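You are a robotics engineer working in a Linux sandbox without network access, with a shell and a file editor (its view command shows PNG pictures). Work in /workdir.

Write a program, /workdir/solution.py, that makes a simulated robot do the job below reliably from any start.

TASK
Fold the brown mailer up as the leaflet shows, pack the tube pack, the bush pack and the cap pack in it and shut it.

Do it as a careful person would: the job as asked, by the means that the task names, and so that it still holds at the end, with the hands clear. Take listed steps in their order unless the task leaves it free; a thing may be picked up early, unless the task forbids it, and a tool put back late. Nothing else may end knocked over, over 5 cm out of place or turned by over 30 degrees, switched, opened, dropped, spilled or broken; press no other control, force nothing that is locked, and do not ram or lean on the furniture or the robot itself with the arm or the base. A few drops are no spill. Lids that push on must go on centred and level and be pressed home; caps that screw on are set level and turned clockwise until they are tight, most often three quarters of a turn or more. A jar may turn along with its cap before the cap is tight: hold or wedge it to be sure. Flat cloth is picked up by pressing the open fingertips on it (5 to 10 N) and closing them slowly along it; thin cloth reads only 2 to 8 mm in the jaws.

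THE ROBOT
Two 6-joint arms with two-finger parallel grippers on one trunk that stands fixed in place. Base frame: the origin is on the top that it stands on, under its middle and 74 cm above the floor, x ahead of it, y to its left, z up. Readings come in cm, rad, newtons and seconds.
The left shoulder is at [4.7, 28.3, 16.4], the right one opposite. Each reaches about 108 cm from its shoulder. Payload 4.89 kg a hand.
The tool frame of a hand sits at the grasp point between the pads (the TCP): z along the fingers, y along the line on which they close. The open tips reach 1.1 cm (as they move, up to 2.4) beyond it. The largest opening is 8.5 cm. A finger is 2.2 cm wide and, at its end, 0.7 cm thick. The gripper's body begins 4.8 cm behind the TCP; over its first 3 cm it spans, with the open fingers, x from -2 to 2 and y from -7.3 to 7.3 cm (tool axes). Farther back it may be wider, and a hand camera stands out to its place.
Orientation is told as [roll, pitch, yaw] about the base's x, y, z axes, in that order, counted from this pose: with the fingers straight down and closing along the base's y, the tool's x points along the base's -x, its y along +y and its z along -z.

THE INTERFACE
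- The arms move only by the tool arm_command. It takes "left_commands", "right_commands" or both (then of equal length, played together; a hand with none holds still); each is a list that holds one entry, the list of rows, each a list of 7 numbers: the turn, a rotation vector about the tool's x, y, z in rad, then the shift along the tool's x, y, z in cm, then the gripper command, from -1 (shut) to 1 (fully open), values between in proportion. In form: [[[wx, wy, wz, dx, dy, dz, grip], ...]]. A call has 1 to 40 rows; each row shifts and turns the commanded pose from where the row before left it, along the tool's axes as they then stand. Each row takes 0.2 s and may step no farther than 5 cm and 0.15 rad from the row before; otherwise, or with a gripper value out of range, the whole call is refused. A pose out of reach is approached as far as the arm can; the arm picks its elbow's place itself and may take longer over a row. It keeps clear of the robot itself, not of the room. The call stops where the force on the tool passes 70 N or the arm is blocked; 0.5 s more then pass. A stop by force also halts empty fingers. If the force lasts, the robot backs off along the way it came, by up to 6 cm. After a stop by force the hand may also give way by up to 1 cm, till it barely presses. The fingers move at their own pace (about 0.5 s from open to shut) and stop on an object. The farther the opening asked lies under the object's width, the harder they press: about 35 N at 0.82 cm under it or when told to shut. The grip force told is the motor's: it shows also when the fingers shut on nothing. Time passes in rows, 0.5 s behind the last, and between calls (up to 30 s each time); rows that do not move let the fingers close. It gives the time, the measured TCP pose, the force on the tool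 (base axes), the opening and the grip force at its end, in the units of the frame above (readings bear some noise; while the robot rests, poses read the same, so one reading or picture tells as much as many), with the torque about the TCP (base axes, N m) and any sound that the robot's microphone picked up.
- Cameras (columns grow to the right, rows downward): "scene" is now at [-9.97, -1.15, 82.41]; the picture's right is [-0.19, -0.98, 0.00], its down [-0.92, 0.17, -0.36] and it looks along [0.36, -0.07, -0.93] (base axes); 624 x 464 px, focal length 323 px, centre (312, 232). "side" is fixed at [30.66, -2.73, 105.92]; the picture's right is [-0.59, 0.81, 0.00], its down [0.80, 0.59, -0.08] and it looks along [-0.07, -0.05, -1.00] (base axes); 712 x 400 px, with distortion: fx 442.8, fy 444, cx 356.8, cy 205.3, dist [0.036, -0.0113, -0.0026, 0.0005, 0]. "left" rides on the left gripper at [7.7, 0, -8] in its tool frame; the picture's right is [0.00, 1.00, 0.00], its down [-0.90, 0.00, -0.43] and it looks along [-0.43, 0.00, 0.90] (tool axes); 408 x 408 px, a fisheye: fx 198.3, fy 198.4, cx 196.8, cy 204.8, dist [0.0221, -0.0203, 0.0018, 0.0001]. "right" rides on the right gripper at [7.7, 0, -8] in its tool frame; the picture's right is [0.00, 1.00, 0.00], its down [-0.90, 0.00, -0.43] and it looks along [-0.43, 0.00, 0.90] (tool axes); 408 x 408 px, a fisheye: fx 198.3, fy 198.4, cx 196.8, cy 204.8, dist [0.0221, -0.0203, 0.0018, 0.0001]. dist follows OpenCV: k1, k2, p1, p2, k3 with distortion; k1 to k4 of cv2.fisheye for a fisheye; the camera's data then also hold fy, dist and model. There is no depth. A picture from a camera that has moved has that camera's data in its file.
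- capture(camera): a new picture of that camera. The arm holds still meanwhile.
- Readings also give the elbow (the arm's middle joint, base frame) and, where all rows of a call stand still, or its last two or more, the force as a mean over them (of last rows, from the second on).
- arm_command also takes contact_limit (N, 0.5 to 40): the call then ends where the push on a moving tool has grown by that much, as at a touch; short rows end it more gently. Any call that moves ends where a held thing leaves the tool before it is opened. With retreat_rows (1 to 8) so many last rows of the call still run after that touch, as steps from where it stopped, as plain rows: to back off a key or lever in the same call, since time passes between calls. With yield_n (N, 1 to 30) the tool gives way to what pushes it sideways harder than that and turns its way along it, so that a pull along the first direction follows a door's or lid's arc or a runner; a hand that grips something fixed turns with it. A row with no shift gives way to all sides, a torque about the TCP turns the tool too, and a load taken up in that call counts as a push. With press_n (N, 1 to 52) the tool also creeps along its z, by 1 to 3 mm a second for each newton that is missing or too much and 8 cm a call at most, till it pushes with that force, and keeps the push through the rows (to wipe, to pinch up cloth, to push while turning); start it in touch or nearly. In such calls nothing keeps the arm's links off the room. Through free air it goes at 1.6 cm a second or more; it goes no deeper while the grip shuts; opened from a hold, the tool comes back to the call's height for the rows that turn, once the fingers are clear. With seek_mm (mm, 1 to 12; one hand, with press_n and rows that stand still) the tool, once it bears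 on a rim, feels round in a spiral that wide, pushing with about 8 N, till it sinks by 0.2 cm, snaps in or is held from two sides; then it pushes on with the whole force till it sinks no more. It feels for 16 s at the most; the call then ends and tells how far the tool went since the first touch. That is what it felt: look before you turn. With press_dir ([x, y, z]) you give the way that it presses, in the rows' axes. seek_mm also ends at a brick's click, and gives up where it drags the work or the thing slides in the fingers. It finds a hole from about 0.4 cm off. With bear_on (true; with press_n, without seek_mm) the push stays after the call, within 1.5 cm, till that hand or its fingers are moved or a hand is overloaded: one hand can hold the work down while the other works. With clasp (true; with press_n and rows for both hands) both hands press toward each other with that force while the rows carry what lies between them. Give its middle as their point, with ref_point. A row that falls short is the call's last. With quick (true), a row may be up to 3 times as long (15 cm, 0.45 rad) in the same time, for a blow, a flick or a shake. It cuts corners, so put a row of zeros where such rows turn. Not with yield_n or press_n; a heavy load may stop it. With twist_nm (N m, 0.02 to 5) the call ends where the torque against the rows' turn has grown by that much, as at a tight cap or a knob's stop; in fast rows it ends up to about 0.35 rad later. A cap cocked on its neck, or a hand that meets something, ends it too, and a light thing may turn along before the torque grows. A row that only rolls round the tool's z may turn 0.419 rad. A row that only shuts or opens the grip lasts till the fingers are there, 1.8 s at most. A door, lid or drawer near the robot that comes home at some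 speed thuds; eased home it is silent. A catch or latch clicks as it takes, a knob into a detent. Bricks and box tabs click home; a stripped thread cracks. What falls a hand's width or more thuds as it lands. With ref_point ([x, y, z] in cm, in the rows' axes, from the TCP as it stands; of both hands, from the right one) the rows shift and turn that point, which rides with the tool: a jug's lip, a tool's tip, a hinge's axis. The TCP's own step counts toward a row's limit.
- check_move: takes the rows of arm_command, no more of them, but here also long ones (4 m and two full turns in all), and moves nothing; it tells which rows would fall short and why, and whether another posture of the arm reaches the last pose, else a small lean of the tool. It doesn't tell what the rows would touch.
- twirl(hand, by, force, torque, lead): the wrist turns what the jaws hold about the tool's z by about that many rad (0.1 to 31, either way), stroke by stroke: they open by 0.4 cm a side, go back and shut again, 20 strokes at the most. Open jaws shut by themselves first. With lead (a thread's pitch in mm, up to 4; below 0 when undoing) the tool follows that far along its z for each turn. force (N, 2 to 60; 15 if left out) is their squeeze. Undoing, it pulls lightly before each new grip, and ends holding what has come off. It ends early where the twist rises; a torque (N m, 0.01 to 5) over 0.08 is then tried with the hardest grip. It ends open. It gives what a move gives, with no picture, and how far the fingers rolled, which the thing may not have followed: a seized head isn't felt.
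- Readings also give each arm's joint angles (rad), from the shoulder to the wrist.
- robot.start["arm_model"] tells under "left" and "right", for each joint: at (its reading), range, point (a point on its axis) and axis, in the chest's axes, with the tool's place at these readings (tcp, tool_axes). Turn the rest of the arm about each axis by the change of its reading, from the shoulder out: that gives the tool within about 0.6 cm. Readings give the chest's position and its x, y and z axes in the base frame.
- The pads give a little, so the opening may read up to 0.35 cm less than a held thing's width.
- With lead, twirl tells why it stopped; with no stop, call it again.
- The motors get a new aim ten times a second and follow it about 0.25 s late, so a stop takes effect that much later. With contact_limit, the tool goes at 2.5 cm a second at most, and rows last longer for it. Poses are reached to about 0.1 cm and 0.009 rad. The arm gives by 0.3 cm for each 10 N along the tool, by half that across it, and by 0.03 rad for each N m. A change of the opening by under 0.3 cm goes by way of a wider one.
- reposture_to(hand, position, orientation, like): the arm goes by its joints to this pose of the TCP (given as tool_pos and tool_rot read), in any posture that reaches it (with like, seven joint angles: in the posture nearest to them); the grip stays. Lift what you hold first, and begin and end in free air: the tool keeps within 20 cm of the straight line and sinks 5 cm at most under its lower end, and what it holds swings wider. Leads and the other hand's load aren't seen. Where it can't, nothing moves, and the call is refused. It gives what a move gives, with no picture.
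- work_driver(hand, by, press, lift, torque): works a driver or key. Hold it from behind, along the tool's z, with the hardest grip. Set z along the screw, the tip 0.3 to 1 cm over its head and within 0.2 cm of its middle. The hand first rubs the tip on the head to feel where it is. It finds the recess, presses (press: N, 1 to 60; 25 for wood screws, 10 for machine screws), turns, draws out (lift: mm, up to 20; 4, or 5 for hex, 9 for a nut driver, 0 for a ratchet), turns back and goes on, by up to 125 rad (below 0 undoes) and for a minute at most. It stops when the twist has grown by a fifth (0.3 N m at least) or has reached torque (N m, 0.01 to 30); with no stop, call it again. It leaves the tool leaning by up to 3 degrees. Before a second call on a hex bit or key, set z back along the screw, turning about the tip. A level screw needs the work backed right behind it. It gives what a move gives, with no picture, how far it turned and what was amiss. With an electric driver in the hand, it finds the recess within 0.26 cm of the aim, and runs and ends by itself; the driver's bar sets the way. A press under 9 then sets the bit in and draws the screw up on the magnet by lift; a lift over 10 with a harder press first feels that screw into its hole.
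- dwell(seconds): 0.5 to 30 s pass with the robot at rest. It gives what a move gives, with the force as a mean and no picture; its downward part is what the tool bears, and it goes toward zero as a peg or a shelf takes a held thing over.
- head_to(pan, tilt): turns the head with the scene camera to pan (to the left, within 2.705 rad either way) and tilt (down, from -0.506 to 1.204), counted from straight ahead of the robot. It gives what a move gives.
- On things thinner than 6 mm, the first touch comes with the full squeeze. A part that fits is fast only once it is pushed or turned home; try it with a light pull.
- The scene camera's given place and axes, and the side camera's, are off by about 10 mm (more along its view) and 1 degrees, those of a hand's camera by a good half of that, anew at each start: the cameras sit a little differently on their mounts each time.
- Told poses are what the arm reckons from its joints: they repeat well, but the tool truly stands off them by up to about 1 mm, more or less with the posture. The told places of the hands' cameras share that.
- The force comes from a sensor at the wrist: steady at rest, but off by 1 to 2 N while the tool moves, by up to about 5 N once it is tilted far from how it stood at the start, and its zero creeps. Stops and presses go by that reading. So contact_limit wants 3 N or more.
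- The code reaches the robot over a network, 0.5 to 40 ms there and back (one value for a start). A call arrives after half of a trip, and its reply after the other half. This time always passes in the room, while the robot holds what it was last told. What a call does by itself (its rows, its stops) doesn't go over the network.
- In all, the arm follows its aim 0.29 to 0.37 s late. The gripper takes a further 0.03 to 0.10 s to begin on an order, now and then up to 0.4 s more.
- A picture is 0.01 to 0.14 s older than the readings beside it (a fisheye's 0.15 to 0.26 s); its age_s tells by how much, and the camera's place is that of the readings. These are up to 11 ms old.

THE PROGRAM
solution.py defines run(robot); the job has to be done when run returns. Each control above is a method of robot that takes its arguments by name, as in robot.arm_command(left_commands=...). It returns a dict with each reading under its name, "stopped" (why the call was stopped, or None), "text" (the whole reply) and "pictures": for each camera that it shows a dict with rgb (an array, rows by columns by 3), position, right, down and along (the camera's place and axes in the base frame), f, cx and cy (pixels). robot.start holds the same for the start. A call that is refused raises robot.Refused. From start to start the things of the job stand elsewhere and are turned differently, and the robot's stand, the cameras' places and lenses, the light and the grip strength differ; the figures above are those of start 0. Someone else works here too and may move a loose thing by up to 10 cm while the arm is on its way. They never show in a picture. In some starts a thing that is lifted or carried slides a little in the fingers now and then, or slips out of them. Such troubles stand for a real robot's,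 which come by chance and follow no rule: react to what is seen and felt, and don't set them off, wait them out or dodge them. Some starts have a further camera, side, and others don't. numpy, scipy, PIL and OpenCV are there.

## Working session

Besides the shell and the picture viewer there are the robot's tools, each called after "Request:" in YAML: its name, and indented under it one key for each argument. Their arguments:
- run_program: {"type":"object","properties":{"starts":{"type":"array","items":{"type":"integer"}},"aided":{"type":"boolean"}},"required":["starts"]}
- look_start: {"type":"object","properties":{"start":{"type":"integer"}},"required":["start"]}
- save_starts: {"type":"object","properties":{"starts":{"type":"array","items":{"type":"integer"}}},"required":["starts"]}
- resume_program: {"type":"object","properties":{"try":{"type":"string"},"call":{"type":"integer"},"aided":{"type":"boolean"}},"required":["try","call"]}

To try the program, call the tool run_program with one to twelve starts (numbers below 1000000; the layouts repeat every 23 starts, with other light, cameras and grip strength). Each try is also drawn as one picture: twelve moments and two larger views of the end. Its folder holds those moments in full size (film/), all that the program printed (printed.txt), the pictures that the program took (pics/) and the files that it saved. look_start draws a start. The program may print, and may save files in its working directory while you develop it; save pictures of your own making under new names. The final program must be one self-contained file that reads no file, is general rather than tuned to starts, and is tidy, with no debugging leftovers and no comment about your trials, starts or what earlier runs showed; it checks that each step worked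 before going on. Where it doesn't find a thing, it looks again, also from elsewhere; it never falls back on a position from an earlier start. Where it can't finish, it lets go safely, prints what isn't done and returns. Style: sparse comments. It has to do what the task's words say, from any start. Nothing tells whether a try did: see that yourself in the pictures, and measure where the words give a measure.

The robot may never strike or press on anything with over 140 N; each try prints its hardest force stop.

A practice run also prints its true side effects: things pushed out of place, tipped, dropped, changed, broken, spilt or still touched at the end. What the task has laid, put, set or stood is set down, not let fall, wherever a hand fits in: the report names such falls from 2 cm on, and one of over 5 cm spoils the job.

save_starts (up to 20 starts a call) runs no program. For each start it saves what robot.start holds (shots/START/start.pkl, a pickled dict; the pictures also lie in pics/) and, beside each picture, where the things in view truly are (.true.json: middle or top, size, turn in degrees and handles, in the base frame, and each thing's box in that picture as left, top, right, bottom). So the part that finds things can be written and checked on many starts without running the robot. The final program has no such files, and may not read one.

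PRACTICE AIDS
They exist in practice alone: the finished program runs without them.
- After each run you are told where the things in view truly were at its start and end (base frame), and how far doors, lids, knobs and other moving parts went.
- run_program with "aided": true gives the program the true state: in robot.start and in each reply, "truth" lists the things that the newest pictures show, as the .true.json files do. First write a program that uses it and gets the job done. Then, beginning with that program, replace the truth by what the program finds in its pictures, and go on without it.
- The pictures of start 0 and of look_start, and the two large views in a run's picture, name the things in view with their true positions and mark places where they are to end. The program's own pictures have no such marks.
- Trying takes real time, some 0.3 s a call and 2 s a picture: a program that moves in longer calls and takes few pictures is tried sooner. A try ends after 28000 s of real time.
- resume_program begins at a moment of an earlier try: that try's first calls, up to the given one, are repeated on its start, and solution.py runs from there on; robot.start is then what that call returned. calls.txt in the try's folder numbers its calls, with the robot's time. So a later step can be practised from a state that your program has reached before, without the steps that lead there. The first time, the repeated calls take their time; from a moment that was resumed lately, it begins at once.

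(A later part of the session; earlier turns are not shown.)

```bash
cd /workdir/src; cat fk.sh; cat fake.py; cat x1.py
```

```text
#!/bin/bash
# compact dry run: fk.sh all|1,2
cd /workdir/src
if [ "$1" = all ]; then (python3 fake.py 0,1,2,3,4,5,6,7,8,9,10,11 > /tmp/f1.txt 2>&1 & python3 fake.py 12,13,14,15,16,17,18,19,20,21,22 > /tmp/f2.txt 2>&1; wait); cat /tmp/f1.txt /tmp/f2.txt; else python3 fake.py $1 2>&1; fi | awk '/^start/{printf "\n%s:", $2; next} /MARGIN/{ if ($6<-0.25 && !seen[$2 $6]++ && $2!~/survey/) printf " %s %s %s;", $2,$3,$6; next} /STUCK|FAILED|Error|None/{ if ($0!=q && n[$0]++<2) printf " %s;", $0; q=$0; next} /^time/{printf " t=%s", $2}' | tr -s ' ' | cut -c1-260 | tr '\n' '|' | sed 's/|/ | /g'; echo
import sys,pickle,json,glob
FAKE=True
exec(open('/workdir/solution.py').read().replace("open('log.txt', 'w')","sys.stdout").replace('pickle.dump(','(lambda *a: 0)(').replace("open('at%03d.pkl' % s.robot.n, 'wb')",'0'))
QUIET=len(sys.argv)<3
class Fake:
    class Refused(Exception): pass
    def __init__(s,n):
        s.start=pickle.load(open(f'/workdir/shots/{n}/start.pkl','rb')); s.t=0
        T={}
        for k in (n+46,n+23,n):
            for f in glob.glob(f'/workdir/shots/{k}/pics/*.true.json'):
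                for t in json.load(open(f))['things']: T[t['name']]=t
        s.start['truth']=list(T.values()); s.r=dict(s.start,text='')
        s.P={h:[A(*s.r[h+'_tool_pos']),Rot.from_euler('xyz',s.r[h+'_tool_rot']).as_matrix()@DOWN] for h in SIDE}
    def arm_command(s,**k):
        n=0
        for h in SIDE:
            for row in k.get(h+'_commands',[[]])[0]:
                p,R=s.P[h]; assert np.linalg.norm(row[3:6])<=5.001 and np.linalg.norm(row[:3])<=0.1501,row
                s.P[h]=[p+R@A(*row[3:6]),R@Rot.from_rotvec(row[:3]).as_matrix()]; s.r[h+'_opening']=(row[6]+1)*4.25
            n=max(n,len(k.get(h+'_commands',[[]])[0]))
            s.r[h+'_tool_pos']=list(s.P[h][0]); s.r[h+'_tool_rot']=list(Rot.from_matrix(s.P[h][1]@DOWN).as_euler('xyz'))
        s.t+=n*0.2+0.5; s.r['text']='heard: click, click'; s.r['stopped']=None; s.r['clock']=s.t
        return dict(s.r)
    def dwell(s,seconds): s.t+=seconds; return dict(s.r)
    def check_move(s,**k):
        r=np.array(list(k.values())[0][0]); assert len(r)<=40 and np.linalg.norm(r[:,3:6],axis=1).sum()<390 and np.linalg.norm(r[:,:3],axis=1).sum()<12.3
        return dict(text='ok')
    def head_to(s,**k): return dict(s.r)
class FakeEyes:
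    def __init__(s,*a): s.mounts={}; s.greys={}
    def views(s): return []
Eyes=FakeEyes
def look(s,*u,**k): s.views=[]; return 0
Folder.look=look
Folder.check_pinch=lambda s,h: None
def survey(s):
    s.bot.move({h: [s.at(22, -33, 20, 0, 300, 15, m=m, where=(0, 0, 90))] for h, m in SIDE.items()})
    t=truth(s.robot.start); s.state={k:v for k,v in true_state(s.robot.start).items() if k in('x','y','yaw')}
    s.packs={n:dict(x=t[n+' pack']['centre'][0],y=t[n+' pack']['centre'][1],yaw=t[n+' pack']['yaw'],z=0) for n in PACKS}
Job.survey=survey
def find_pack(name,views,*a,**k): return dict(JOB.packs[name])
_pb=Job.push_back
def pb(s,name):
    _pb(s,name); p=s.at(0,4,0,0)[0]; s.packs[name].update(x=p[0],y=p[1])
Job.push_back=pb
Bot.opening=lambda s,h: s.last[h+'_opening']+(1.2 if 'JOB' in globals() and getattr(JOB.holds.get(h),'__name__','')=='put_back' else 0.4*(abs(s.last[h+'_opening']-0.5)<0.01))
Bot.force=lambda s,h: A(0,0,33*(h in JOB.holds))
Job.step=_step if QUIET else _devstep
for n in (range(23) if sys.argv[1]=='all' else sys.argv[1].split(',')):
    print('start',n); f=Fake(int(n)); run(f); print('time',round(f.t))
_views = Eyes.views
K = [0]
def _devviews(s):
    s.bot.wait(0.5); pics = {}; seen = {}; things = {}; robot = s.robot
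    class Keep:
        def capture(_, camera):
            r = robot.capture(camera=camera); pics[camera] = dict(r['pictures'][camera]); seen.update(true_state(r)); things.update(truth(r)); return r
    s.robot = Keep(); wait = s.bot.wait; s.bot.wait = lambda t: None
    try: V = _views(s)
    finally: s.robot = robot; s.bot.wait = wait
    robot.things.update(things); robot.seen = seen
    pickle.dump(dict(pics=pics, seen=seen, known=dict(robot.known), things=things, expect=dict(JOB.state), packs=dict(JOB.packs), clicks=dict(JOB.clicks), mounts=s.mounts, greys=s.greys, poses={h: s.bot.pose(h) for h in SIDE}, n=robot.n), open('look%02d.pkl' % K[0], 'wb')); K[0] += 1
    return V
Eyes.views = _devviews
_track = track_mailer
def track_mailer(views, state, unsure=(), mounts=None):
    match, s = _track(views, state, unsure, mounts); r = JOB.robot; T = r.known
    if len(views) > 1:
        if 'x' in T: msg = 'err %.2f,%.2f,%.1f ' % (s['x'] - T['x'], s['y'] - T['y'], wrap(s['yaw'] - T['yaw'])) + ' '.join('%s %.0f/%.0f' % (short(n), s.get(n, 0), T[n]) for n in r.seen if n not in ('x', 'y', 'yaw') and n[0] not in ('top',) and abs(s.get(n, 0) - T[n]) > 9)
        else: msg = '%.1f,%.1f,%.0f' % placed(s)
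        log('#%d look %d q%.2f' % (r.n, K[0] - 1, match), msg, ' '.join('?%s=%.0f' % (short(n), s[n]) for n in unsure), r.news())
    return match, s
_find = find_pack
def find_pack(name, views, *a, **k):
    s = _find(name, views, *a, **k); t = JOB.robot.things.get(name + ' pack')
    log('   find', name, K[0] - 1, s and '%.1f,%.1f,%.0f' % placed(s), s and t and 'err %.2f,%.2f,%.1f z%.1f' % (s['x'] - t['centre'][0], s['y'] - t['centre'][1], wrap(s['yaw'] - t['yaw'], 180), t['centre'][2]))
    return s
_stuck = Stuck.__init__
def _devstuck(s, *a): _stuck(s, *a); log('   STUCK', *a)
Stuck.__init__ = _devstuck
_plan = Job.plan_carry
def _devplan(s, name, *a):
    t = time.time(); p = _plan(s, name, *a); log('   plan', name, '%.0f,%.0f,%.0f' % placed(s.packs[name]), p and '%s c%d t%d a%d goal%s r%d %s gate%s' % (p[0], *p[1][1:4], np.round(placed(p[2]), 1).tolist(), p[3], list(p[5].values()), np.round(p[4][1][0][:2]).tolist()), '%.1fs' % (time.time() - t)); return p
Job.plan_carry = _devplan
_reaches = Bot.reaches
def _devreach(s, h, way):
    ok = _reaches(s, h, way)
    if not ok: log('   CHECK', s.robot.reply['text'][:150])
    return ok
Bot.reaches = _devreach
_step = Job.step
def _devstep(s, words, action, done, *unsure):
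    def act():
        pickle.dump(dict(state=s.state, packs=s.packs, clicks=s.clicks, mounts=s.eyes.mounts, greys=s.eyes.greys, holds=list(s.holds), cmd=s.bot.cmd, ground=getattr(s, 'ground', 0)), open('at%03d.pkl' % s.robot.n, 'wb'))
        log('== %s try %d #%d t=%.0f' % (words, s.retry, s.robot.n, s.bot.last.get('clock', 0))); action()
    _step(s, words, act, done, *unsure)
Job.step = _devstep
def main(robot):
    global JOB
    robot.things = {}; robot.seen = {}; JOB = Job(robot)
    try: JOB.run(); log('DONE t=%.0f' % JOB.bot.last['clock'])
    except Stuck: log('FAILED', JOB.todo); JOB.back_off()
```

```bash
cd /workdir/src; sed -n 375,812p job.py
```

```text
        bot.wait(3)
        away = [self.at(16, v, z, 0, gap=4, m=m) for v, z in ((-0.5, 3), (-1.5, 10))]
        bot.go(w, [push(a) for a in range(115, 59, -18)] + away, step=2)
        self.state.update({'back': 61, ('back ear', m): 73})

    def front_ear(self, m):
        bot, w = self.bot, hand(m)
        self.pin_flap(-m)

        def twist(a, gap=0.5, z=2.8, dv=0):
            c, s = cs(a)
            return self.at(10 + 4.2 * c, -5.9 + 4.2 * s + dv, z, a, gap=gap, m=m)

        first = int(max(0, self.angle(('front ear', m))))
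        bot.go(w, bot.over(w, twist(first, 5, 8.5, -1), 9) + [twist(first, 5, dv=-1), twist(first, 2.5, dv=-0.5)], step=4)
        bot.go(w, [twist(first)] + [twist(a) for a in (*range(first, 150, 8), 152)])
        bot.wait(4)
        bot.go(w, [twist(a) for a in range(144, 87, -8)] + [twist(88, 2), twist(88, 2), twist(88, 2, 9),
                                                           self.at(19, -2, 12, 0, m=m)])
        self.state['front ear', m] = 86

    def steady(self, m):
        """Hold the mailer by its other side while side m is creased."""
        if m > 0:
            self.pin_flap(-1)
        else:
            self.square_up(WORK)

    def crease_inner(self, m):
        self.steady(m)
        bot, w, edge = self.bot, hand(m), self.edge((16.83, -1.5), 0, 6.87, m)
        bot.go(w, bot.over(w, edge(0, 2.2, 6), 11))
        self.lift(w, edge, self.angle(('inner', m)) < 5)

        def push(a):
            c, s = cs(a)
            return self.at(18.2 + 4.8 * c + 0.15 * s, -1.7, 0.15 + 4.8 * s - 0.15 * c, 0, m=m)

        bot.go(w, [self.at(19.5, -1.6, 6, 0, m=m)] + [push(a) for a in (*range(90, 146, 11), 150, 150)], step=2)
        bot.go(w, [self.at(u, -1.7, z, 0, m=m) for u, z in ((16, 5), (19, 5), (23.2, 4.5))], step=2)
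        self.state['inner', m] = 73

    def crease_outer(self, m):
        self.steady(m)
        bot, w, edge, z = self.bot, hand(m), self.edge((10.33, -1), 0, 7.33, m), self.ground
        push, beside = 0.35 + 0.2 * self.retry, self.at(23.2, -1, 1, 0, m=m)
        bot.go(w, bot.over(w, shifted(beside, 3.5 * UP), 0) + [beside, edge(0, -1, z + 0.5)], step=2)
        bot.go(w, land(edge(0, -0.8, z)) + [edge(0, push, z)] * 2, step=0.12)
        bot.go(w, [edge(a, push + 0.002 * a, z) for a in (*np.arange(1.5, 16, 2), *range(18, 89, 5))])
        bot.go(w, [edge(88, -2), edge(88, -7), edge(88, -7, 5)], step=3)
        self.state['outer', m] = 42

    def hold_lid(self):
        """The right hand draws the lid forward and holds it, and with it the back wall, upright."""
        def pose(v, z, gap=8.5, pitch=0):
            return self.at(-4.5, v - gap / 2, z, 180, pitch=pitch, gap=gap)

        def leave():
            way = [pose(6.2, 20.5, 0, 4), pose(8.3, 20.5, 4), pose(8.3, 20.5, 4), pose(8.3, 27, 4)]
            self.bot.go('right', way + [self.at(-22, -1, 26, 180)], step=3)

        def behind(v=21.5, z=17.5):
            _, edge, top = self.summit()
            return min(v, edge + 4), max(z, top - 3.4)

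        self.free('right')
        self.centre()
        if self.retry:
            self.look('back')
        self.approach(lambda: {'right': shifted(pose(*behind()), 6.5 * UP)}, 28)
        way = [behind(), behind(17), behind(13, 19.5)] + [(6.5, 20.5, gap) for gap in (8.5, 6, 3.5, 1.5)]
        way += [(6.35, 20.5, 0)] * 2 + [(6.2, 20.25, 0, 4)] * 2
        self.bot.go('right', [pose(*x) for x in way], step=2)
        self.check_pinch('right')
        self.state['back'] = 86
        self.look()
        return leave

    def roll(self, m):
        """Roll the inner wall over the ears, keep it loosely between the pads and seat its tabs with the palm."""
        bot, w = self.bot, hand(m)
        leave_lid = self.hold_lid() if m > 0 else self.steady(m)

        def P(u, z, lean=0, gap=0.9, finger=1, v=2.5):
            (c, s), half = cs(lean), finger * max(gap, 1) / 2
            return self.at(u - half * c, v, z + half * s + 0.9, 90, 0, lean, 33, gap, m)

        def seat(u, gap, v):
            press = lambda z: P(u, z, 0, gap, v=v)
            bot.go(w, [press(1.7)] * 2 + [press(0.3)] * 2 + [press(0)] * 2 + [press(-0.3)] * 2, step=0.2)
            depth = -0.3 - np.clip((46 - bot.force(w)[2]) / 30, 0, 1.2)
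            bot.go(w, [press(depth)] * 3, step=0.1)
            if gap > 1 and bot.heard.count('click') < 2:  # Shutting the jaws slides the tabs over to their slots.
                bot.go(w, [(*bot.cmd[w][:2], jaws(cm)) for cm in (0.8, 0.8, 0.4, 0.4, 0.1, 0.1, 0.1, gap, gap)])
            bot.go(w, [press(1.7)], step=1)

        if m > 0:  # The back ear has come down on the outer wall: lifting the wall pushes it aside.
            edge = self.edge((10.33, -1), 0, 7.33)
            bot.go(w, bot.over(w, edge(25, -1.5, -1), 0) + [edge(a, 0, -1) for a in range(25, 81, 5)], step=3)
            bot.go(w, [edge(80, -2), edge(80, -7), edge(80, -7, 5)], step=3)
            self.look()
        lead = lambda *x: P(*x, finger=-1)
        bot.go(w, bot.over(w, lead(17.5, 13, 15, 7.5), 14) + [lead(17.5, 8.7, 20, 7.5)])
        way = [lead(12.5, 9.3, 33, 7.5), lead(11.3, 8.3, 35, 7.5)] + [lead(10.5, 7.5, 35, g) for g in (7.5, 6.3, 5.1, 4.1)]
        way += [P(12.1, 5.1, 35, 4.1), P(10.6, 5.1, 30, 4.6), P(10.55, 4.9, 15, 4.2), P(10.55, 4.5, 0, 3.7)]
        bot.go(w, way, step=1, turn=0.1)
        if bot.opening(w) > 4.8:
            raise Stuck('the inner wall has not turned down')
        bot.heard = ''
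        bot.go(w, [P(10.5, z, 0, gap) for z, gap in ((3.8, 2.9), (3.3, 2.2), (2.5, 1.6), (1.7, 1.6), (1.7, 0.7))], step=0.4)
        for u, gap, v in ((10.5, 0.7, 2.5), (10.6, 1.3, 2.5), (10.4, 0.7, 2.5), (10.65, 1.2, 1.8), (10.5, 0.5, 3.3)):
            if bot.heard.count('click') < 2:
                seat(u, gap, v)
        if 'click' in bot.heard:
            seat(10.5, 1.3, 2.5)
        bot.go(w, [P(10.5, 1.7, 0, 2.5)] * 3)
        self.clicks[m] = bot.heard.count('click')
        if not self.clicks[m]:
            self.state.update({('outer', m): 48, ('top', m): 33, ('inner', m): 75})
            raise Stuck('the tabs did not click')
        self.state.update(finished(m))
        if m > 0:
            self.hold_wall()
            leave_lid()
        else:
            bot.go(w, [self.wall_pose(m, 3, back) for back in (0, 0, 8)], step=3)

    def wall_pose(self, m, gap, back=0):
        return self.at(10, -0.35 * back, 3 + back, 90, pitch=20, gap=gap, m=m)

    def hold_wall(self):
        self.bot.go('left', [self.wall_pose(1, gap) for gap in (3, 1.5, 0.5, 0.5)], step=2)
        self.holds['left'] = lambda: self.withdraw('left')
        if self.bot.opening('left') < 0.65:
            raise Stuck('the jaws do not hold the side wall')

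    def square_up(self, x):
        """Hold the finished side wall with the left hand, with the mailer square in front of the robot."""
        if 'left' not in self.holds:
            self.park()
            self.approach(lambda: {'left': self.wall_pose(1, 4, 8)}, 16)
            self.bot.go('left', [self.wall_pose(1, 4)], step=2)
            self.hold_wall()
        now = A(*placed(self.state))
        if np.abs((now - (x, 0, 90)) * (1, 1, 0.3)).max() > 0.6:
            (p, R, grip), Q = self.bot.cmd['left'], rot(UP, 90 - now[2])
            self.bot.go('left', [(A(x, 0, 0) + Q @ (p - now * (1, 1, 0)), Q @ R, grip)], step=1, turn=0.06)
            self.state.update(x=x, y=0, yaw=90)
            self.look()

    # ---- lid

    def fold_tuck(self):
        bot, w = self.bot, 'right'
        self.square_up(MIDWAY)

        def twist(a, gap=0.5, back=0):
            return self.swung(self.at(-3 - 0.6 * back, 7.6, 20.6 + 0.8 * back, 180, 180, 36, gap=gap), 7.6, 18, a - 6)

        if self.retry:
            self.look('tuck')
        first = int(max(0, self.angle('tuck')))
        bot.go(w, bot.over(w, twist(first + 6, 8.5, 7), 27) + [twist(first + 6, 8.5)])
        bot.go(w, [twist(first + 6, 4), twist(first, 1.5), twist(first)] + [twist(a) for a in (*range(first, 110, 8), 112)])
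        bot.go(w, [twist(108, 0)] * 3)
        self.check_pinch(w)
        bot.go(w, [twist(a) for a in range(104, 63, -8)] + [twist(62, 2.5), twist(62, 2.5), twist(62, 2.5, 8),
                                                           self.at(-18, -6, 24, 180, pitch=30, gap=2.5)])
        self.state['tuck'] = 62

    def fold_wings(self):
        """Both hands turn the wings in, bring the mailer near and lower the lid till they are inside; the left holds on."""
        bot, first = self.bot, np.clip(self.angle('lid') - 5, -5, 16)

        def wing(m, a, gap=0.5, lid=first, back=0, lean=25):
            a, out = max(a, np.clip(self.angle(('wing', m)), 0, 60)), 4 + 0.5 * back
            pose = self.at(9.2 + out * cs(a)[0], 6.45 - out * cs(a)[1], 13.25 + 0.9 * back, 180 - a, -a, lean, gap=gap, m=m)
            return self.swung(pose, 6.45, 6.65, lid)

        def both(way, **pace):
            bot.move({hand(m): [wing(m, *x) for x in way] for m in (1, -1)}, **pace)

        def leave(m):
            way = [wing(m, 92, 2.4, 46)] * 3 + [wing(m, 92, 2.4, 46, 4, 17)]
            bot.go(hand(m), way + [shifted(way[-1], A(0, 4 * m, 4)), self.at(21, -7, 20, 90, pitch=30, m=m)], step=3)

        hover = lambda: {hand(m): wing(m, 0, 6, first, 5) for m in (1, -1)}
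        if min(margin(h, pose) for h, pose in hover().items()) < 2:
            self.square_up(WORK)
        self.free(*SIDE)
        self.approach(hover, 22)
        both([(0, gap) for gap in (6, 3, 1.5, 0.5, 0.5)] + [(a,) for a in (*range(0, 97, 8), 100)] + [(97, 0)] * 3, step=3)
        self.state.update({('wing', m): 89 for m in (1, -1)})
        for h in SIDE:
            self.check_pinch(h)
        self.state.update(x=NEAR, y=0, yaw=90)
        both([(97, 0)], step=1.5, turn=0.06)
        both([(np.interp(lid, [25, 40, 46], [97, 95, 92]), 0, lid) for lid in np.linspace(first, 46, 11)], step=3)
        self.holds['left'] = lambda: leave(1)
        self.state['lid'] = 51
        leave(-1)

    def shut(self):
        """Two fingertips, one on the lid and one on the tuck, steer the tuck inside the front wall."""
        bot, w, h = self.bot, 'right', 'left'

        def straddle(lid, tuck=66, from_crease=4):
            way = lambda a: A(-cs(a)[1], cs(a)[0])
            pitch, (half, depth) = lid + tuck / 2 - 90, from_crease * A(*cs(tuck / 2))
            v, z = A(6.3, 6.65) + 11.47 * way(lid) - depth * way(pitch)
            return self.at(-2, v, z, 180, pitch=pitch, gap=2 * half + 0.3)

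        def press(lid, gap=7.5):
            c, s = cs(lid)
            return self.at(-2, 6.3 - 7.5 * s + 0.15 * c - gap / 2, 6.8 + 7.5 * c + 0.15 * s, 180, gap=gap)

        def gently(way, limit, step=1):
            bot.go(w, way, step=step, turn=0.08, contact_limit=limit)
            if bot.last['stopped']:
                raise Stuck('the lid is jammed')

        if self.angle('lid') < 40:
            self.fold_wings()
        self.approach(lambda: {w: shifted(straddle(32), 4 * UP)}, 24)
        bot.go(w, [straddle(32)])
        bot.go(w, [straddle(a) for a in range(34, 53, 3)], step=0.25, contact_limit=6)
        lid = min(range(32, 53), key=lambda a: np.linalg.norm(straddle(a)[0] - bot.cmd[w][0]))
        self.free(h)
        stop = lambda v, z: self.at(8, v, z, 0, 80, 24)
        bot.go(h, bot.over(h, stop(10, 6), 22) + [stop(8, 4), stop(7.3, 3)], step=4)
        way = [(max(lid, 46), 72), (max(lid, 48), 90), (53, 105), (56, 110), (61, 110), (66, 108)]
        way += [(71, 104, 3.1), (76, 98, 2.3)]
        gently([straddle(*x) for x in way] + [press(77, 4.2), press(78, 6)], 15)
        gently([press(a) for a in (80, 88, 92, 92)], 25, 0.4)
        self.state.update(lid=94, tuck=85)
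        self.home = bot.force(w)[2] < 11
        bot.wait(8)
        bot.go(w, [press(a) for a in (88, 80, 60)], step=0.4)
        bot.move({w: [press(40), self.at(-20, -3, 16, 180, gap=8.5)], h: [stop(10, 14), self.at(20, -3, 16, 0, gap=8.5)]})


class Job(Folder):
    """Finds the things, moves the packs and takes the steps in their order."""

    def __init__(self, robot):
        super().__init__(robot)
        self.packs, self.tried = {}, {name: [] for name in PACKS}
        self.todo, self.seen_at = 'find the mailer', None

    def look(self, *unsure, least=0):
        """The packs in the mailer go along with it."""
        moved = super().look(*unsure, least=least)
        now = placed(self.state)
        (x, y, yaw), self.seen_at = self.seen_at or now, now
        for pack in self.packs.values():
            if pack and pack['z']:
                dx, dy, _ = rot(UP, now[2] - yaw) @ A(pack['x'] - x, pack['y'] - y, 0)
                pack.update(x=now[0] + dx, y=now[1] + dy, yaw=pack['yaw'] + now[2] - yaw)
        return moved

    def survey(self):
        """Look at the flat blank from two sides; its outline also tells how the cameras sit."""
        bot = self.bot
        self.robot.head_to(pan=0, tilt=1.2)
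        for y, z in ((17, 30), (26, 32), (20, 35)):
            bot.move({h: bot.over(h, (A(30, y * m, z), DOWN, -1), 40) for h, m in SIDE.items()})
            first = self.eyes.views()
            bot.move({h: [self.at(22, -33, 20, 0, 300, 15, m=m, where=(0, 0, 90))] for h, m in SIDE.items()})
            self.views = first + self.eyes.views()
            match, self.state = track_mailer(self.views, {}, mounts=self.eyes.mounts)
            shift = A(*placed(track_mailer(self.views[3:4], self.state)[1])) - placed(track_mailer(first[:1], self.state)[1])
            if match > 0.68 and np.abs(shift[:2]).max() < 0.6:
                self.packs = {name: find_pack(name, self.views) for name in PACKS}
                return
            self.eyes = Eyes(self.robot, bot)
        raise Stuck('the flat blank is not seen')

    def seek(self, name):
        """Look for a pack all over the table, from one place after another. At last a faint match is followed up too."""
        self.free(*SIDE)
        self.park()
        views = []
        for x, y in ((38, 30), (30, 14), (42, 50), (34, 78)):
            self.bot.move({h: [(A(x, y * m, 34), DOWN, -1)] for h, m in SIDE.items()})
            views += self.eyes.views()
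            if pack := find_pack(name, views[-3:]) or find_pack(name, views):
                break
        self.packs[name] = pack or find_pack(name, views, dx=22, slack=0.05 * self.retry + 0.05)
        self.park()
        if not self.packs[name]:
            raise Stuck('the %s pack is not seen' % name)
        self.packs[name]['z'] = 0.3 * self.inside(name)

    # ---- packs

    def local(self, name):
        """A pack's outline in the mailer's frame."""
        P = outline(name, self.packs[name]) - (self.state['x'], self.state['y'], 0)
        return (P @ rot(UP, self.state['yaw']))[:, :2]

    def inside(self, name):
        return bool(self.clicks[-1] and self.packs[name] and (np.abs(self.local(name).mean(0)) < (9.5, 5.9)).all())

    def packed(self, name):
        return self.inside(name) and np.abs(self.local(name)[:, 0]).max() < 9.1 and self.local(name)[:, 1].min() > -5

    def obstacles(self, name):
        found = self.raised()
        for neighbour, pack in self.packs.items():
            if pack and neighbour != name and not self.inside(neighbour):
                length, width, _ = PACKS[neighbour]
                middle, half = A(pack['x'], pack['y'], -0.5), A(*cs(pack['yaw']), 0) * (length - width) / 2
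                found.append((middle - half, middle + half, width / 2))
        return found

    def grasp(self, pack, grip, gap, back=0):
        z = pack['z'] + 0.35 + 1.1 * abs(cs(grip.tilt)[1])
        p, R, _ = self.at(grip.along, 0, z, grip.cam, grip.cam + 180, grip.tilt, gap=grip.width, where=placed(pack))
        return p - back * R[:, 2], R, jaws(gap)

    def tried_here(self, name):
        pack = self.packs[name]
        return [way for place, way in self.tried[name] if np.hypot(place['x'] - pack['x'], place['y'] - pack['y']) < 2]

    def plan_carry(self, name, goals, refused):
        """The way to take a pack to one of the goals that has most room for its cost, or None."""
        pack, around, tried, best = self.packs[name], self.obstacles(name), self.tried_here(name), (-99, None)
        lid = [(p, p, 0) for p in MAILER.place(self.state, MAILER.rim, MAILER.owner) if p[2] > 12]
        needed = lambda cost: max(best[0] + cost, -0.3)
        for grip, idle, h in product(grips(name), range(len(PARKS)), SIDE):
            cost = grip.cost + 0.1 * idle + tried.count((h, grip))
            if needed(cost) >= 1.5 or pack['z'] and not grip.fits_box or (h, grip) in refused:
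                continue
            near = around + keep_off(other(h), park_pose(other(h), idle))
            hover, grasp = self.grasp(pack, grip, 8.5, 12 if pack['z'] else 8), self.grasp(pack, grip, grip.width + 2.6)
            room = min(1.5, margin(h, hover, near), 1.5 if pack['z'] else margin(h, grasp, near))
            if needed(cost) >= room:
                continue
            entry, start, way_in = way_out(h, hover, near)
            for (i, goal), turn, route in product(enumerate(goals), (0, 180, -180), range(len(GATES) + 2)):
                extra = cost + 0.02 * i + 0.7 * (goal['z'] < goals[0]['z']) + 0.1 * (route > 0) + 0.9 * (route > len(GATES))
                if needed(extra) >= min(room, entry) or goal['z'] and not grip.fits_box:
                    continue
                goal = {**goal, 'yaw': pack['yaw'] + wrap(goal['yaw'] - pack['yaw'], 180) + turn}
                end = self.grasp(goal, grip, 6)
                if goal['z']:
                    end = gaps(capsules(h, end)[:8], lid).min() + 0.2
                else:
                    end = min(margin(h, end), margin(h, shifted(end, 10 * UP), near))
                if end > needed(extra):
                    way = self.carry_way(pack, goal, grip, route)
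                    least = min(room, entry, end, path_margin(h, way, near, needed(extra)))
                    if least > needed(extra):
                        best = least - extra, (h, grip, goal, route, way_in[::-1], {h: start, other(h): idle})
        return best[1]

    def carry_way(self, pack, goal, grip, route):
        """Low over the table (route 0), by one of the gates, or high; it ends above the goal."""
        x, y, _ = placed(self.state)
        side, high = np.sign(pack['y'] - y), route > len(GATES)
        lift = 28 if high else 9.5 if pack['z'] else 2.6
        stops = [(*placed(pack), lift)]
        if 0 < route and not high:
            stops.append((*GATES[route - 1] * (1, side), pack['yaw'], lift))
        if not goal['z']:
            stops.append((*placed(goal), lift))
        else:
            if lift < 9:
                stops += [(x + 3, y + 23 * side, goal['yaw'], z) for z in (lift, 9.3)]
            stops += [(goal['x'] + 2, goal['y'], goal['yaw'], z) for z in (max(lift, 9.3), 9.3)]
        places = stops[:1]
        for a, b in zip(stops, stops[1:]):
            places += list(np.linspace(a, b, int(abs(b[2] - a[2]) / 15) + 2)[1:])
        return [self.grasp(dict(zip(('x', 'y', 'yaw', 'z'), place)), grip, grip.width - 1.2) for place in places]

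    def find_again(self, name, h):
        """Look at a pack from above. False if it or the mailer, seen only roughly from here, is no longer where it was."""
        before, moved = self.packs[name], self.look(least=3)
        pack = find_pack(name, self.own_view(h), before, 4, 4, 0.15 + 0.03 * self.retry)
        if pack and np.hypot(pack['x'] - before['x'], pack['y'] - before['y']) < 2:
            pack['yaw'] = before['yaw'] + wrap(pack['yaw'] - before['yaw'], 180)
            self.packs[name] = pack
            return abs(pack['yaw'] - before['yaw']) < 20 and not moved
        self.packs[name] = None if before['z'] else find_pack(name, self.views, before, 13, 13)
        return False

    def checked_plan(self, name, goals):
        """Park the hands for the best plan that the robot itself finds within reach."""
        pack, refused = self.packs[name], []
        while len(refused) < 8 and (plan := self.plan_carry(name, goals, refused)):
            h, grip, goal, route, way_in, parks = plan
            self.park(**parks)
            way = self.carry_way(pack, goal, grip, route)
            if self.bot.reaches(h, [*way_in, self.grasp(pack, grip, 7), *way[::2], self.grasp(goal, grip, 5)]):
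                self.tried[name].append((dict(pack), (h, grip)))
                return plan[:-1]
            refused.append((h, grip))
        return None

    def fingertip(self, pack, touch, d, up=0, gap=0):
        """The lower edge of the leaning fingertips, d along a slide. They come down on a pack's top at a slant."""
        towards = touch.az + touch.aside
        where = slid(slid(pack, touch.az, d), towards, 0.7 * up * touch.on_top - 0.6)
        x, y, _ = rot(UP, pack['yaw']) @ A(*touch.spot, 0) + placed(where)
        z = up + (2.2 if touch.on_top else 1.1)
        return self.at(0, 0, z, towards + touch.cam, towards, touch.lean, gap=gap, where=(x, y, 0))

    def pulls(self, name):
        """Directions in which a pack is free to slide and the spots to draw it by, the most promising first."""
        pack, half, tried, found = self.packs[name], A(*PACKS[name][:2]) / 2, self.tried_here(name), []
        taken = self.taken(name, MAILER.place(self.state, MAILER.rim, MAILER.owner))
        for a, rim in [(a, None) for a in range(0, 360, 90)] + list(product(np.arange(0, 360, 22.5), (1, 0.55))):
            az, ahead = pack['yaw'] + a, A(*cs(a))
            if rim:
                corners = [np.clip(side * half, rim - half - 0.7 * ahead.clip(-1, 0), half - rim - 0.7 * ahead.clip(0, 1))
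                           for side in product((1, -1), repeat=2)]
                spot = max(corners, key=lambda c: elbow_room(*rot(UP, pack['yaw']) @ A(*c, 0) + placed(pack)))
            else:
                spot = -ahead * (half + 1.9)
            x, y, _ = placed(slid(pack, az, 8))
            on_table = min(0, pack['x']) < x < max(32, pack['x']) and abs(y) < max(52, abs(pack['y']) + 1)
            way = (2, 5, 8) if rim else (-np.hypot(*spot), 2, 5, 8)
            if on_table and all(taken(slid(pack, az, d)) > min(0.7, taken(pack) - 0.1) for d in way):
                worth = min(elbow_room(x, y), 24) + 0.25 * min(x, 16) + 6 * (rim or 1.5) - 4 * tried.count(int(az // 40))
                found.append((worth, az, tuple(spot), bool(rim)))
        return [pull[1:] for pull in sorted(found, reverse=True)]

    def plan_slide(self, name, az, spot, on_top):
        pack, around = self.packs[name], self.obstacles(name)
        styles = product((52, 40, 20), (0, 25, -25, 50, -50, 80, -80)) if on_top else product((40, 20), (0,))
        for (lean, aside), cam, idle, h in product(styles, (180, 0), (0, 1, 3, 4), SIDE):
            touch, near = Touch(az, spot, on_top, aside, lean, cam), around + keep_off(other(h), park_pose(other(h), idle))
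            way = [self.fingertip(pack, touch, *stop) for stop in ((0, 2), (0, 0), (8, 0), (8, 3))]
            if margin(h, way[1], near) > 0:
                x, y, _ = placed(slid(pack, az + aside, 4 + np.abs(cs(az + aside - pack['yaw'])) @ PACKS[name][:2] / 2))
                hover = self.at(0, 0, 8.7, az + aside + cam, az + aside, lean, gap=8.5, where=(x, y, 0))
                if path_margin(h, [hover, hover, *way, hover], near, -0.3) > -0.3:
                    entry, start, way_in = way_out(h, hover, near)
```

Request:
run_program:
  starts: [1046,1047,1048,1049,1050,1051,1052,1053,1054,1055,1056,1057]
  aided: false

```text
start 1046: the program ran to its end; ended at 681 s after 388 calls; force stops 0; side effects: none; picture: runs/090_start1046/film.png
truly, at the start (base frame, cm): brown mailer middle [22.5, 7.4, 0.2], turned 106.0 degrees; tube pack middle [19.4, -41.3, 0.9], turned -107.0 degrees; brown mailer inside top [22.1, 7.3, 0.3], turned 106.0 degrees; bush pack middle [29.8, 40.9, 0.9], turned 144.0 degrees; cap pack middle [29.5, 30.4, 0.9], turned 43.0 degrees; brown mailer left front ear middle [34.7, -2.1, 0.2], turned to -0.0 degrees (shut 90.0, open 0.0); brown mailer front wall middle [31.3, 10.0, 0.2], turned to 0.0 degrees (shut 90.0, open 0.0); brown mailer left wall top middle [27.3, -9.1, 0.2], turned to 0.0 degrees (shut 90.0, open 0.0); brown mailer left outer wall middle [26.3, -5.6, 0.2], turned to -0.0 degrees (shut 90.0, open 0.0); brown mailer left inner wall middle [28.3, -12.4, 0.2], turned to 0.0 degrees (shut 90.0, open 0.0); brown mailer right front ear middle [27.6, 22.1, 0.2], turned to -0.0 degrees (shut 90.0, open 0.0); brown mailer left back ear middle [17.4, -7.2, 0.2], turned to 0.0 degrees (shut 90.0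, open 0.0); brown mailer right inner wall middle [16.7, 27.3, 0.2], turned to 0.0 degrees (shut 90.0, open 0.0); brown mailer right wall top middle [17.7, 23.9, 0.2], turned to 0.0 degrees (shut 90.0, open 0.0); brown mailer right outer wall middle [18.7, 20.5, 0.2], turned to -0.0 degrees (shut 90.0, open 0.0); brown mailer back wall middle [13.7, 4.9, 0.2], turned to -0.0 degrees (shut 90.0, open 0.0)
truly, at the end (base frame, cm): brown mailer middle [18.1, -0.2, 0.2], turned 89.0 degrees; tube pack middle [14.1, 0.0, 1.2], turned 89.0 degrees; brown mailer inside top [17.7, -0.2, 0.3], turned 89.0 degrees; bush pack middle [19.2, 3.7, 1.2], turned -90.0 degrees; cap pack middle [19.1, -4.8, 1.2], turned -93.0 degrees; brown mailer left wall top middle [18.0, -10.3, 6.7], turned to 86.9 degrees (shut 90.0, open 0.0); brown mailer right wall top middle [18.2, 9.8, 6.7], turned to 81.6 degrees (shut 90.0, open 0.0); brown mailer left front ear middle [21.6, -10.3, 3.5], turned to 89.6 degrees (shut 90.0, open 0.0); brown mailer right front ear middle [21.8, 9.7, 3.5], turned to 89.5 degrees (shut 90.0, open 0.0); brown mailer left outer wall middle [18.0, -10.6, 3.4], turned to 89.6 degrees (shut 90.0, open 0.0); brown mailer right outer wall middle [18.2, 10.1, 3.4], turned to 89.6 degrees (shut 90.0, open 0.0); brown mailer left lid wing middle [17.8, -9.5, 4.0], turned to 89.1 degrees (shut 90.0, open 0.0); brown mailer left inner wall middle [18.0, -9.9, 3.5], turned to 92.4 degrees (shut 90.0, open 0.0); brown mailer right inner wall middle [18.2, 9.4, 3.6], turned to 97.9 degrees (shut 90.0, open 0.0); brown mailer right lid wing middle [18.0, 9.0, 4.0], turned to 88.9 degrees (shut 90.0, open 0.0); brown mailer left back ear middle [14.7, -10.2, 3.3], turned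 to 89.5 degrees (shut 90.0, open 0.0)
truly, parts that move: brown mailer left front ear turns from 90 (shut) to 0 (open) degrees: -0 at the start, -24 to 151.3 on the way, 89.6 at the end; brown mailer front wall turns from 90 (shut) to 0 (open) degrees: 0 at the start, -18.6 to 146.8 on the way, 83.9 at the end; brown mailer left wall top turns from 90 (shut) to 0 (open) degrees: 0 at the start, -0.3 to 90.1 on the way, 86.9 at the end; brown mailer left outer wall turns from 90 (shut) to 0 (open) degrees: -0 at the start, -2.2 to 90.7 on the way, 89.6 at the end; brown mailer left inner wall turns from 90 (shut) to 0 (open) degrees: 0 at the start, 0 to 143.8 on the way, 92.4 at the end; brown mailer right front ear turns from 90 (shut) to 0 (open) degrees: -0 at the start, -24 to 148.4 on the way, 89.5 at the end; brown mailer left back ear turns from 90 (shut) to 0 (open) degrees: 0 at the start, -0.4 to 130.2 on the way, 89.5 at the end; brown mailer right inner wall turns from 90 (shut) to 0 (open) degrees: 0 at the start, 0 to 144.1 on the way, 97.9 at the end

start 1047: the program ran to its end; ended at 655 s after 370 calls; force stops 0; side effects: none; picture: runs/090_start1047/film.png
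truly, at the start (base frame, cm): brown mailer middle [20.1, 1.7, 0.2], turned 72.0 degrees; tube pack middle [33.9, -45.3, 0.9], turned 163.0 degrees; brown mailer inside top [19.7, 1.8, 0.3], turned 72.0 degrees; bush pack middle [24.3, 42.7, 0.9], turned 61.0 degrees; cap pack middle [34.8, 29.3, 0.9], turned -31.0 degrees; brown mailer front wall middle [28.8, -1.2, 0.2], turned to 0.0 degrees (shut 90.0, open 0.0); brown mailer left front ear middle [24.7, -13.1, 0.2], turned to -0.0 degrees (shut 90.0, open 0.0); brown mailer right front ear middle [32.6, 10.8, 0.2], turned to -0.0 degrees (shut 90.0, open 0.0)
truly, at the end (base frame, cm): brown mailer middle [17.8, 0.1, 0.2], turned 90.0 degrees; tube pack middle [13.8, 0.3, 1.2], turned -90.0 degrees; brown mailer inside top [17.4, 0.1, 0.3], turned 90.0 degrees; bush pack middle [18.8, -3.7, 1.2], turned 89.0 degrees; cap pack middle [18.8, 4.8, 1.2], turned 91.0 degrees; brown mailer left wall top middle [17.8, -9.9, 6.7], turned to 87.8 degrees (shut 90.0, open 0.0); brown mailer right wall top middle [17.8, 10.1, 6.7], turned to 83.9 degrees (shut 90.0, open 0.0); brown mailer left front ear middle [21.4, -9.9, 3.5], turned to 89.5 degrees (shut 90.0, open 0.0); brown mailer right front ear middle [21.4, 10.1, 3.5], turned to 89.5 degrees (shut 90.0, open 0.0); brown mailer left outer wall middle [17.8, -10.3, 3.4], turned to 89.6 degrees (shut 90.0, open 0.0); brown mailer right outer wall middle [17.8, 10.4, 3.4], turned to 89.6 degrees (shut 90.0, open 0.0); brown mailer left lid wing middle [17.6, -9.2, 4.1], turned to 89.0 degrees (shut 90.0, open 0.0); brown mailer right lid wing middle [17.5, 9.3, 4.1], turned to 89.0 degrees (shut 90.0, open 0.0); brown mailer left inner wall middle [17.8,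 -9.6, 3.5], turned to 91.6 degrees (shut 90.0, open 0.0); brown mailer right inner wall middle [17.8, 9.7, 3.5], turned to 95.5 degrees (shut 90.0, open 0.0); brown mailer left back ear middle [14.5, -9.9, 3.3], turned to 89.5 degrees (shut 90.0, open 0.0)
truly, parts that move: brown mailer front wall turns from 90 (shut) to 0 (open) degrees: 0 at the start, -16.4 to 146.7 on the way, 84.1 at the end; brown mailer left front ear turns from 90 (shut) to 0 (open) degrees: -0 at the start, -23.8 to 149.8 on the way, 89.5 at the end; brown mailer right front ear turns from 90 (shut) to 0 (open) degrees: -0 at the start, -23.8 to 148.2 on the way, 89.5 at the end; brown mailer right wall top turns from 90 (shut) to 0 (open) degrees: 0 at the start, -0.1 to 89.9 on the way, 83.9 at the end; brown mailer right inner wall turns from 90 (shut) to 0 (open) degrees: 0 at the start, 0 to 141.2 on the way, 95.5 at the end; brown mailer right outer wall turns from 90 (shut) to 0 (open) degrees: -0 at the start, -0.1 to 90.5 on the way, 89.6 at the end; brown mailer right back ear turns from 90 (shut) to 0 (open) degrees: 0 at the start, 0 to 125.1 on the way, 89.5 at the end; brown mailer left outer wall turns from 90 (shut) to 0 (open) degrees: -0 at the start, -1.5 to 90.4 on the way, 89.6 at the end

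start 1048: the program ran to its end; ended at 620 s after 360 calls; force stops 0; side effects: none; picture: runs/090_start1048/film.png
truly, at the start (base frame, cm): brown mailer middle [18.1, 5.8, 0.2], turned 67.0 degrees; tube pack middle [29.0, -27.2, 0.9], turned 142.0 degrees; brown mailer inside top [17.7, 5.9, 0.3], turned 67.0 degrees; bush pack middle [23.3, 35.8, 0.9], turned -3.0 degrees; cap pack middle [33.0, 43.0, 0.9], turned -87.0 degrees; brown mailer right front ear middle [31.3, 13.9, 0.2], turned to -0.0 degrees (shut 90.0, open 0.0); brown mailer front wall middle [26.5, 2.2, 0.2], turned to 0.0 degrees (shut 90.0, open 0.0); brown mailer right outer wall middle [23.4, 18.3, 0.2], turned to -0.0 degrees (shut 90.0, open 0.0); brown mailer left front ear middle [21.5, -9.3, 0.2], turned to -0.0 degrees (shut 90.0, open 0.0); brown mailer right wall top middle [24.8, 21.6, 0.2], turned to 0.0 degrees (shut 90.0, open 0.0); brown mailer right inner wall middle [26.2, 24.9, 0.2], turned to 0.0 degrees (shut 90.0, open 0.0); brown mailer left outer wall middle [12.8, -6.7, 0.2], turned to -0.0 degrees (shut 90.0, open 0.0); brown mailer right back ear middle [14.7, 20.9, 0.2], turned to 0.0 degrees (shut 90.0, open 0.0); brown mailer back wall middle [9.7, 9.3, 0.2], turned to -0.0 degrees (shut 90.0, open 0.0); brown mailer left wall top middle [11.4, -10.1, 0.2], turned to 0.0 degrees (shut 90.0, open 0.0)
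truly, at the end (base frame, cm): brown mailer middle [17.4, -0.2, 0.2], turned 90.0 degrees; tube pack middle [13.4, -0.2, 1.2], turned 90.0 degrees; brown mailer inside top [17.0, -0.2, 0.3], turned 90.0 degrees; bush pack middle [18.2, 4.4, 1.2], turned 91.0 degrees; cap pack middle [18.5, -5.1, 1.2], turned -91.0 degrees; brown mailer left wall top middle [17.4, -10.2, 6.7], turned to 87.7 degrees (shut 90.0, open 0.0); brown mailer left front ear middle [21.0, -10.2, 3.5], turned to 89.6 degrees (shut 90.0, open 0.0); brown mailer right wall top middle [17.3, 9.8, 6.7], turned to 82.4 degrees (shut 90.0, open 0.0); brown mailer right front ear middle [20.9, 9.8, 3.5], turned to 89.5 degrees (shut 90.0, open 0.0); brown mailer left outer wall middle [17.4, -10.6, 3.4], turned to 89.6 degrees (shut 90.0, open 0.0); brown mailer left lid wing middle [17.4, -9.5, 4.1], turned to 88.8 degrees (shut 90.0, open 0.0); brown mailer right outer wall middle [17.3, 10.1, 3.4], turned to 89.6 degrees (shut 90.0, open 0.0); brown mailer left inner wall middle [17.4, -9.9, 3.5], turned to 91.9 degrees (shut 90.0, open 0.0); brown mailer right lid wing middle [17.3, 9.0, 4.1], turned to 89.0 degrees (shut 90.0, open 0.0); brown mailer right inner wall middle [17.3, 9.4, 3.5], turned to 97.0 degrees (shut 90.0, open 0.0); brown mailer left back ear middle [14.2, -10.2, 3.2], turned to 89.5 degrees (shut 90.0, open 0.0)
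truly, parts that move: brown mailer right front ear turns from 90 (shut) to 0 (open) degrees: -0 at the start, -24.7 to 145.4 on the way, 89.5 at the end; brown mailer front wall turns from 90 (shut) to 0 (open) degrees: 0 at the start, -17.1 to 147 on the way, 84 at the end; brown mailer right outer wall turns from 90 (shut) to 0 (open) degrees: -0 at the start, -2.1 to 90.4 on the way, 89.6 at the end; brown mailer left front ear turns from 90 (shut) to 0 (open) degrees: -0 at the start, -24.7 to 148.2 on the way, 89.6 at the end; brown mailer right wall top turns from 90 (shut) to 0 (open) degrees: 0 at the start, -0.1 to 88.8 on the way, 82.4 at the end; brown mailer right inner wall turns from 90 (shut) to 0 (open) degrees: 0 at the start, 0 to 140.7 on the way, 97 at the end; brown mailer left outer wall turns from 90 (shut) to 0 (open) degrees: -0 at the start, -0 to 90.4 on the way, 89.6 at the end; brown mailer right back ear turns from 90 (shut) to 0 (open) degrees: 0 at the start, -0.3 to 125.8 on the way, 89.5 at the end

start 1049: the program ran to its end; ended at 667 s after 385 calls; force stops 0; side effects: none; picture: runs/090_start1049/film.png
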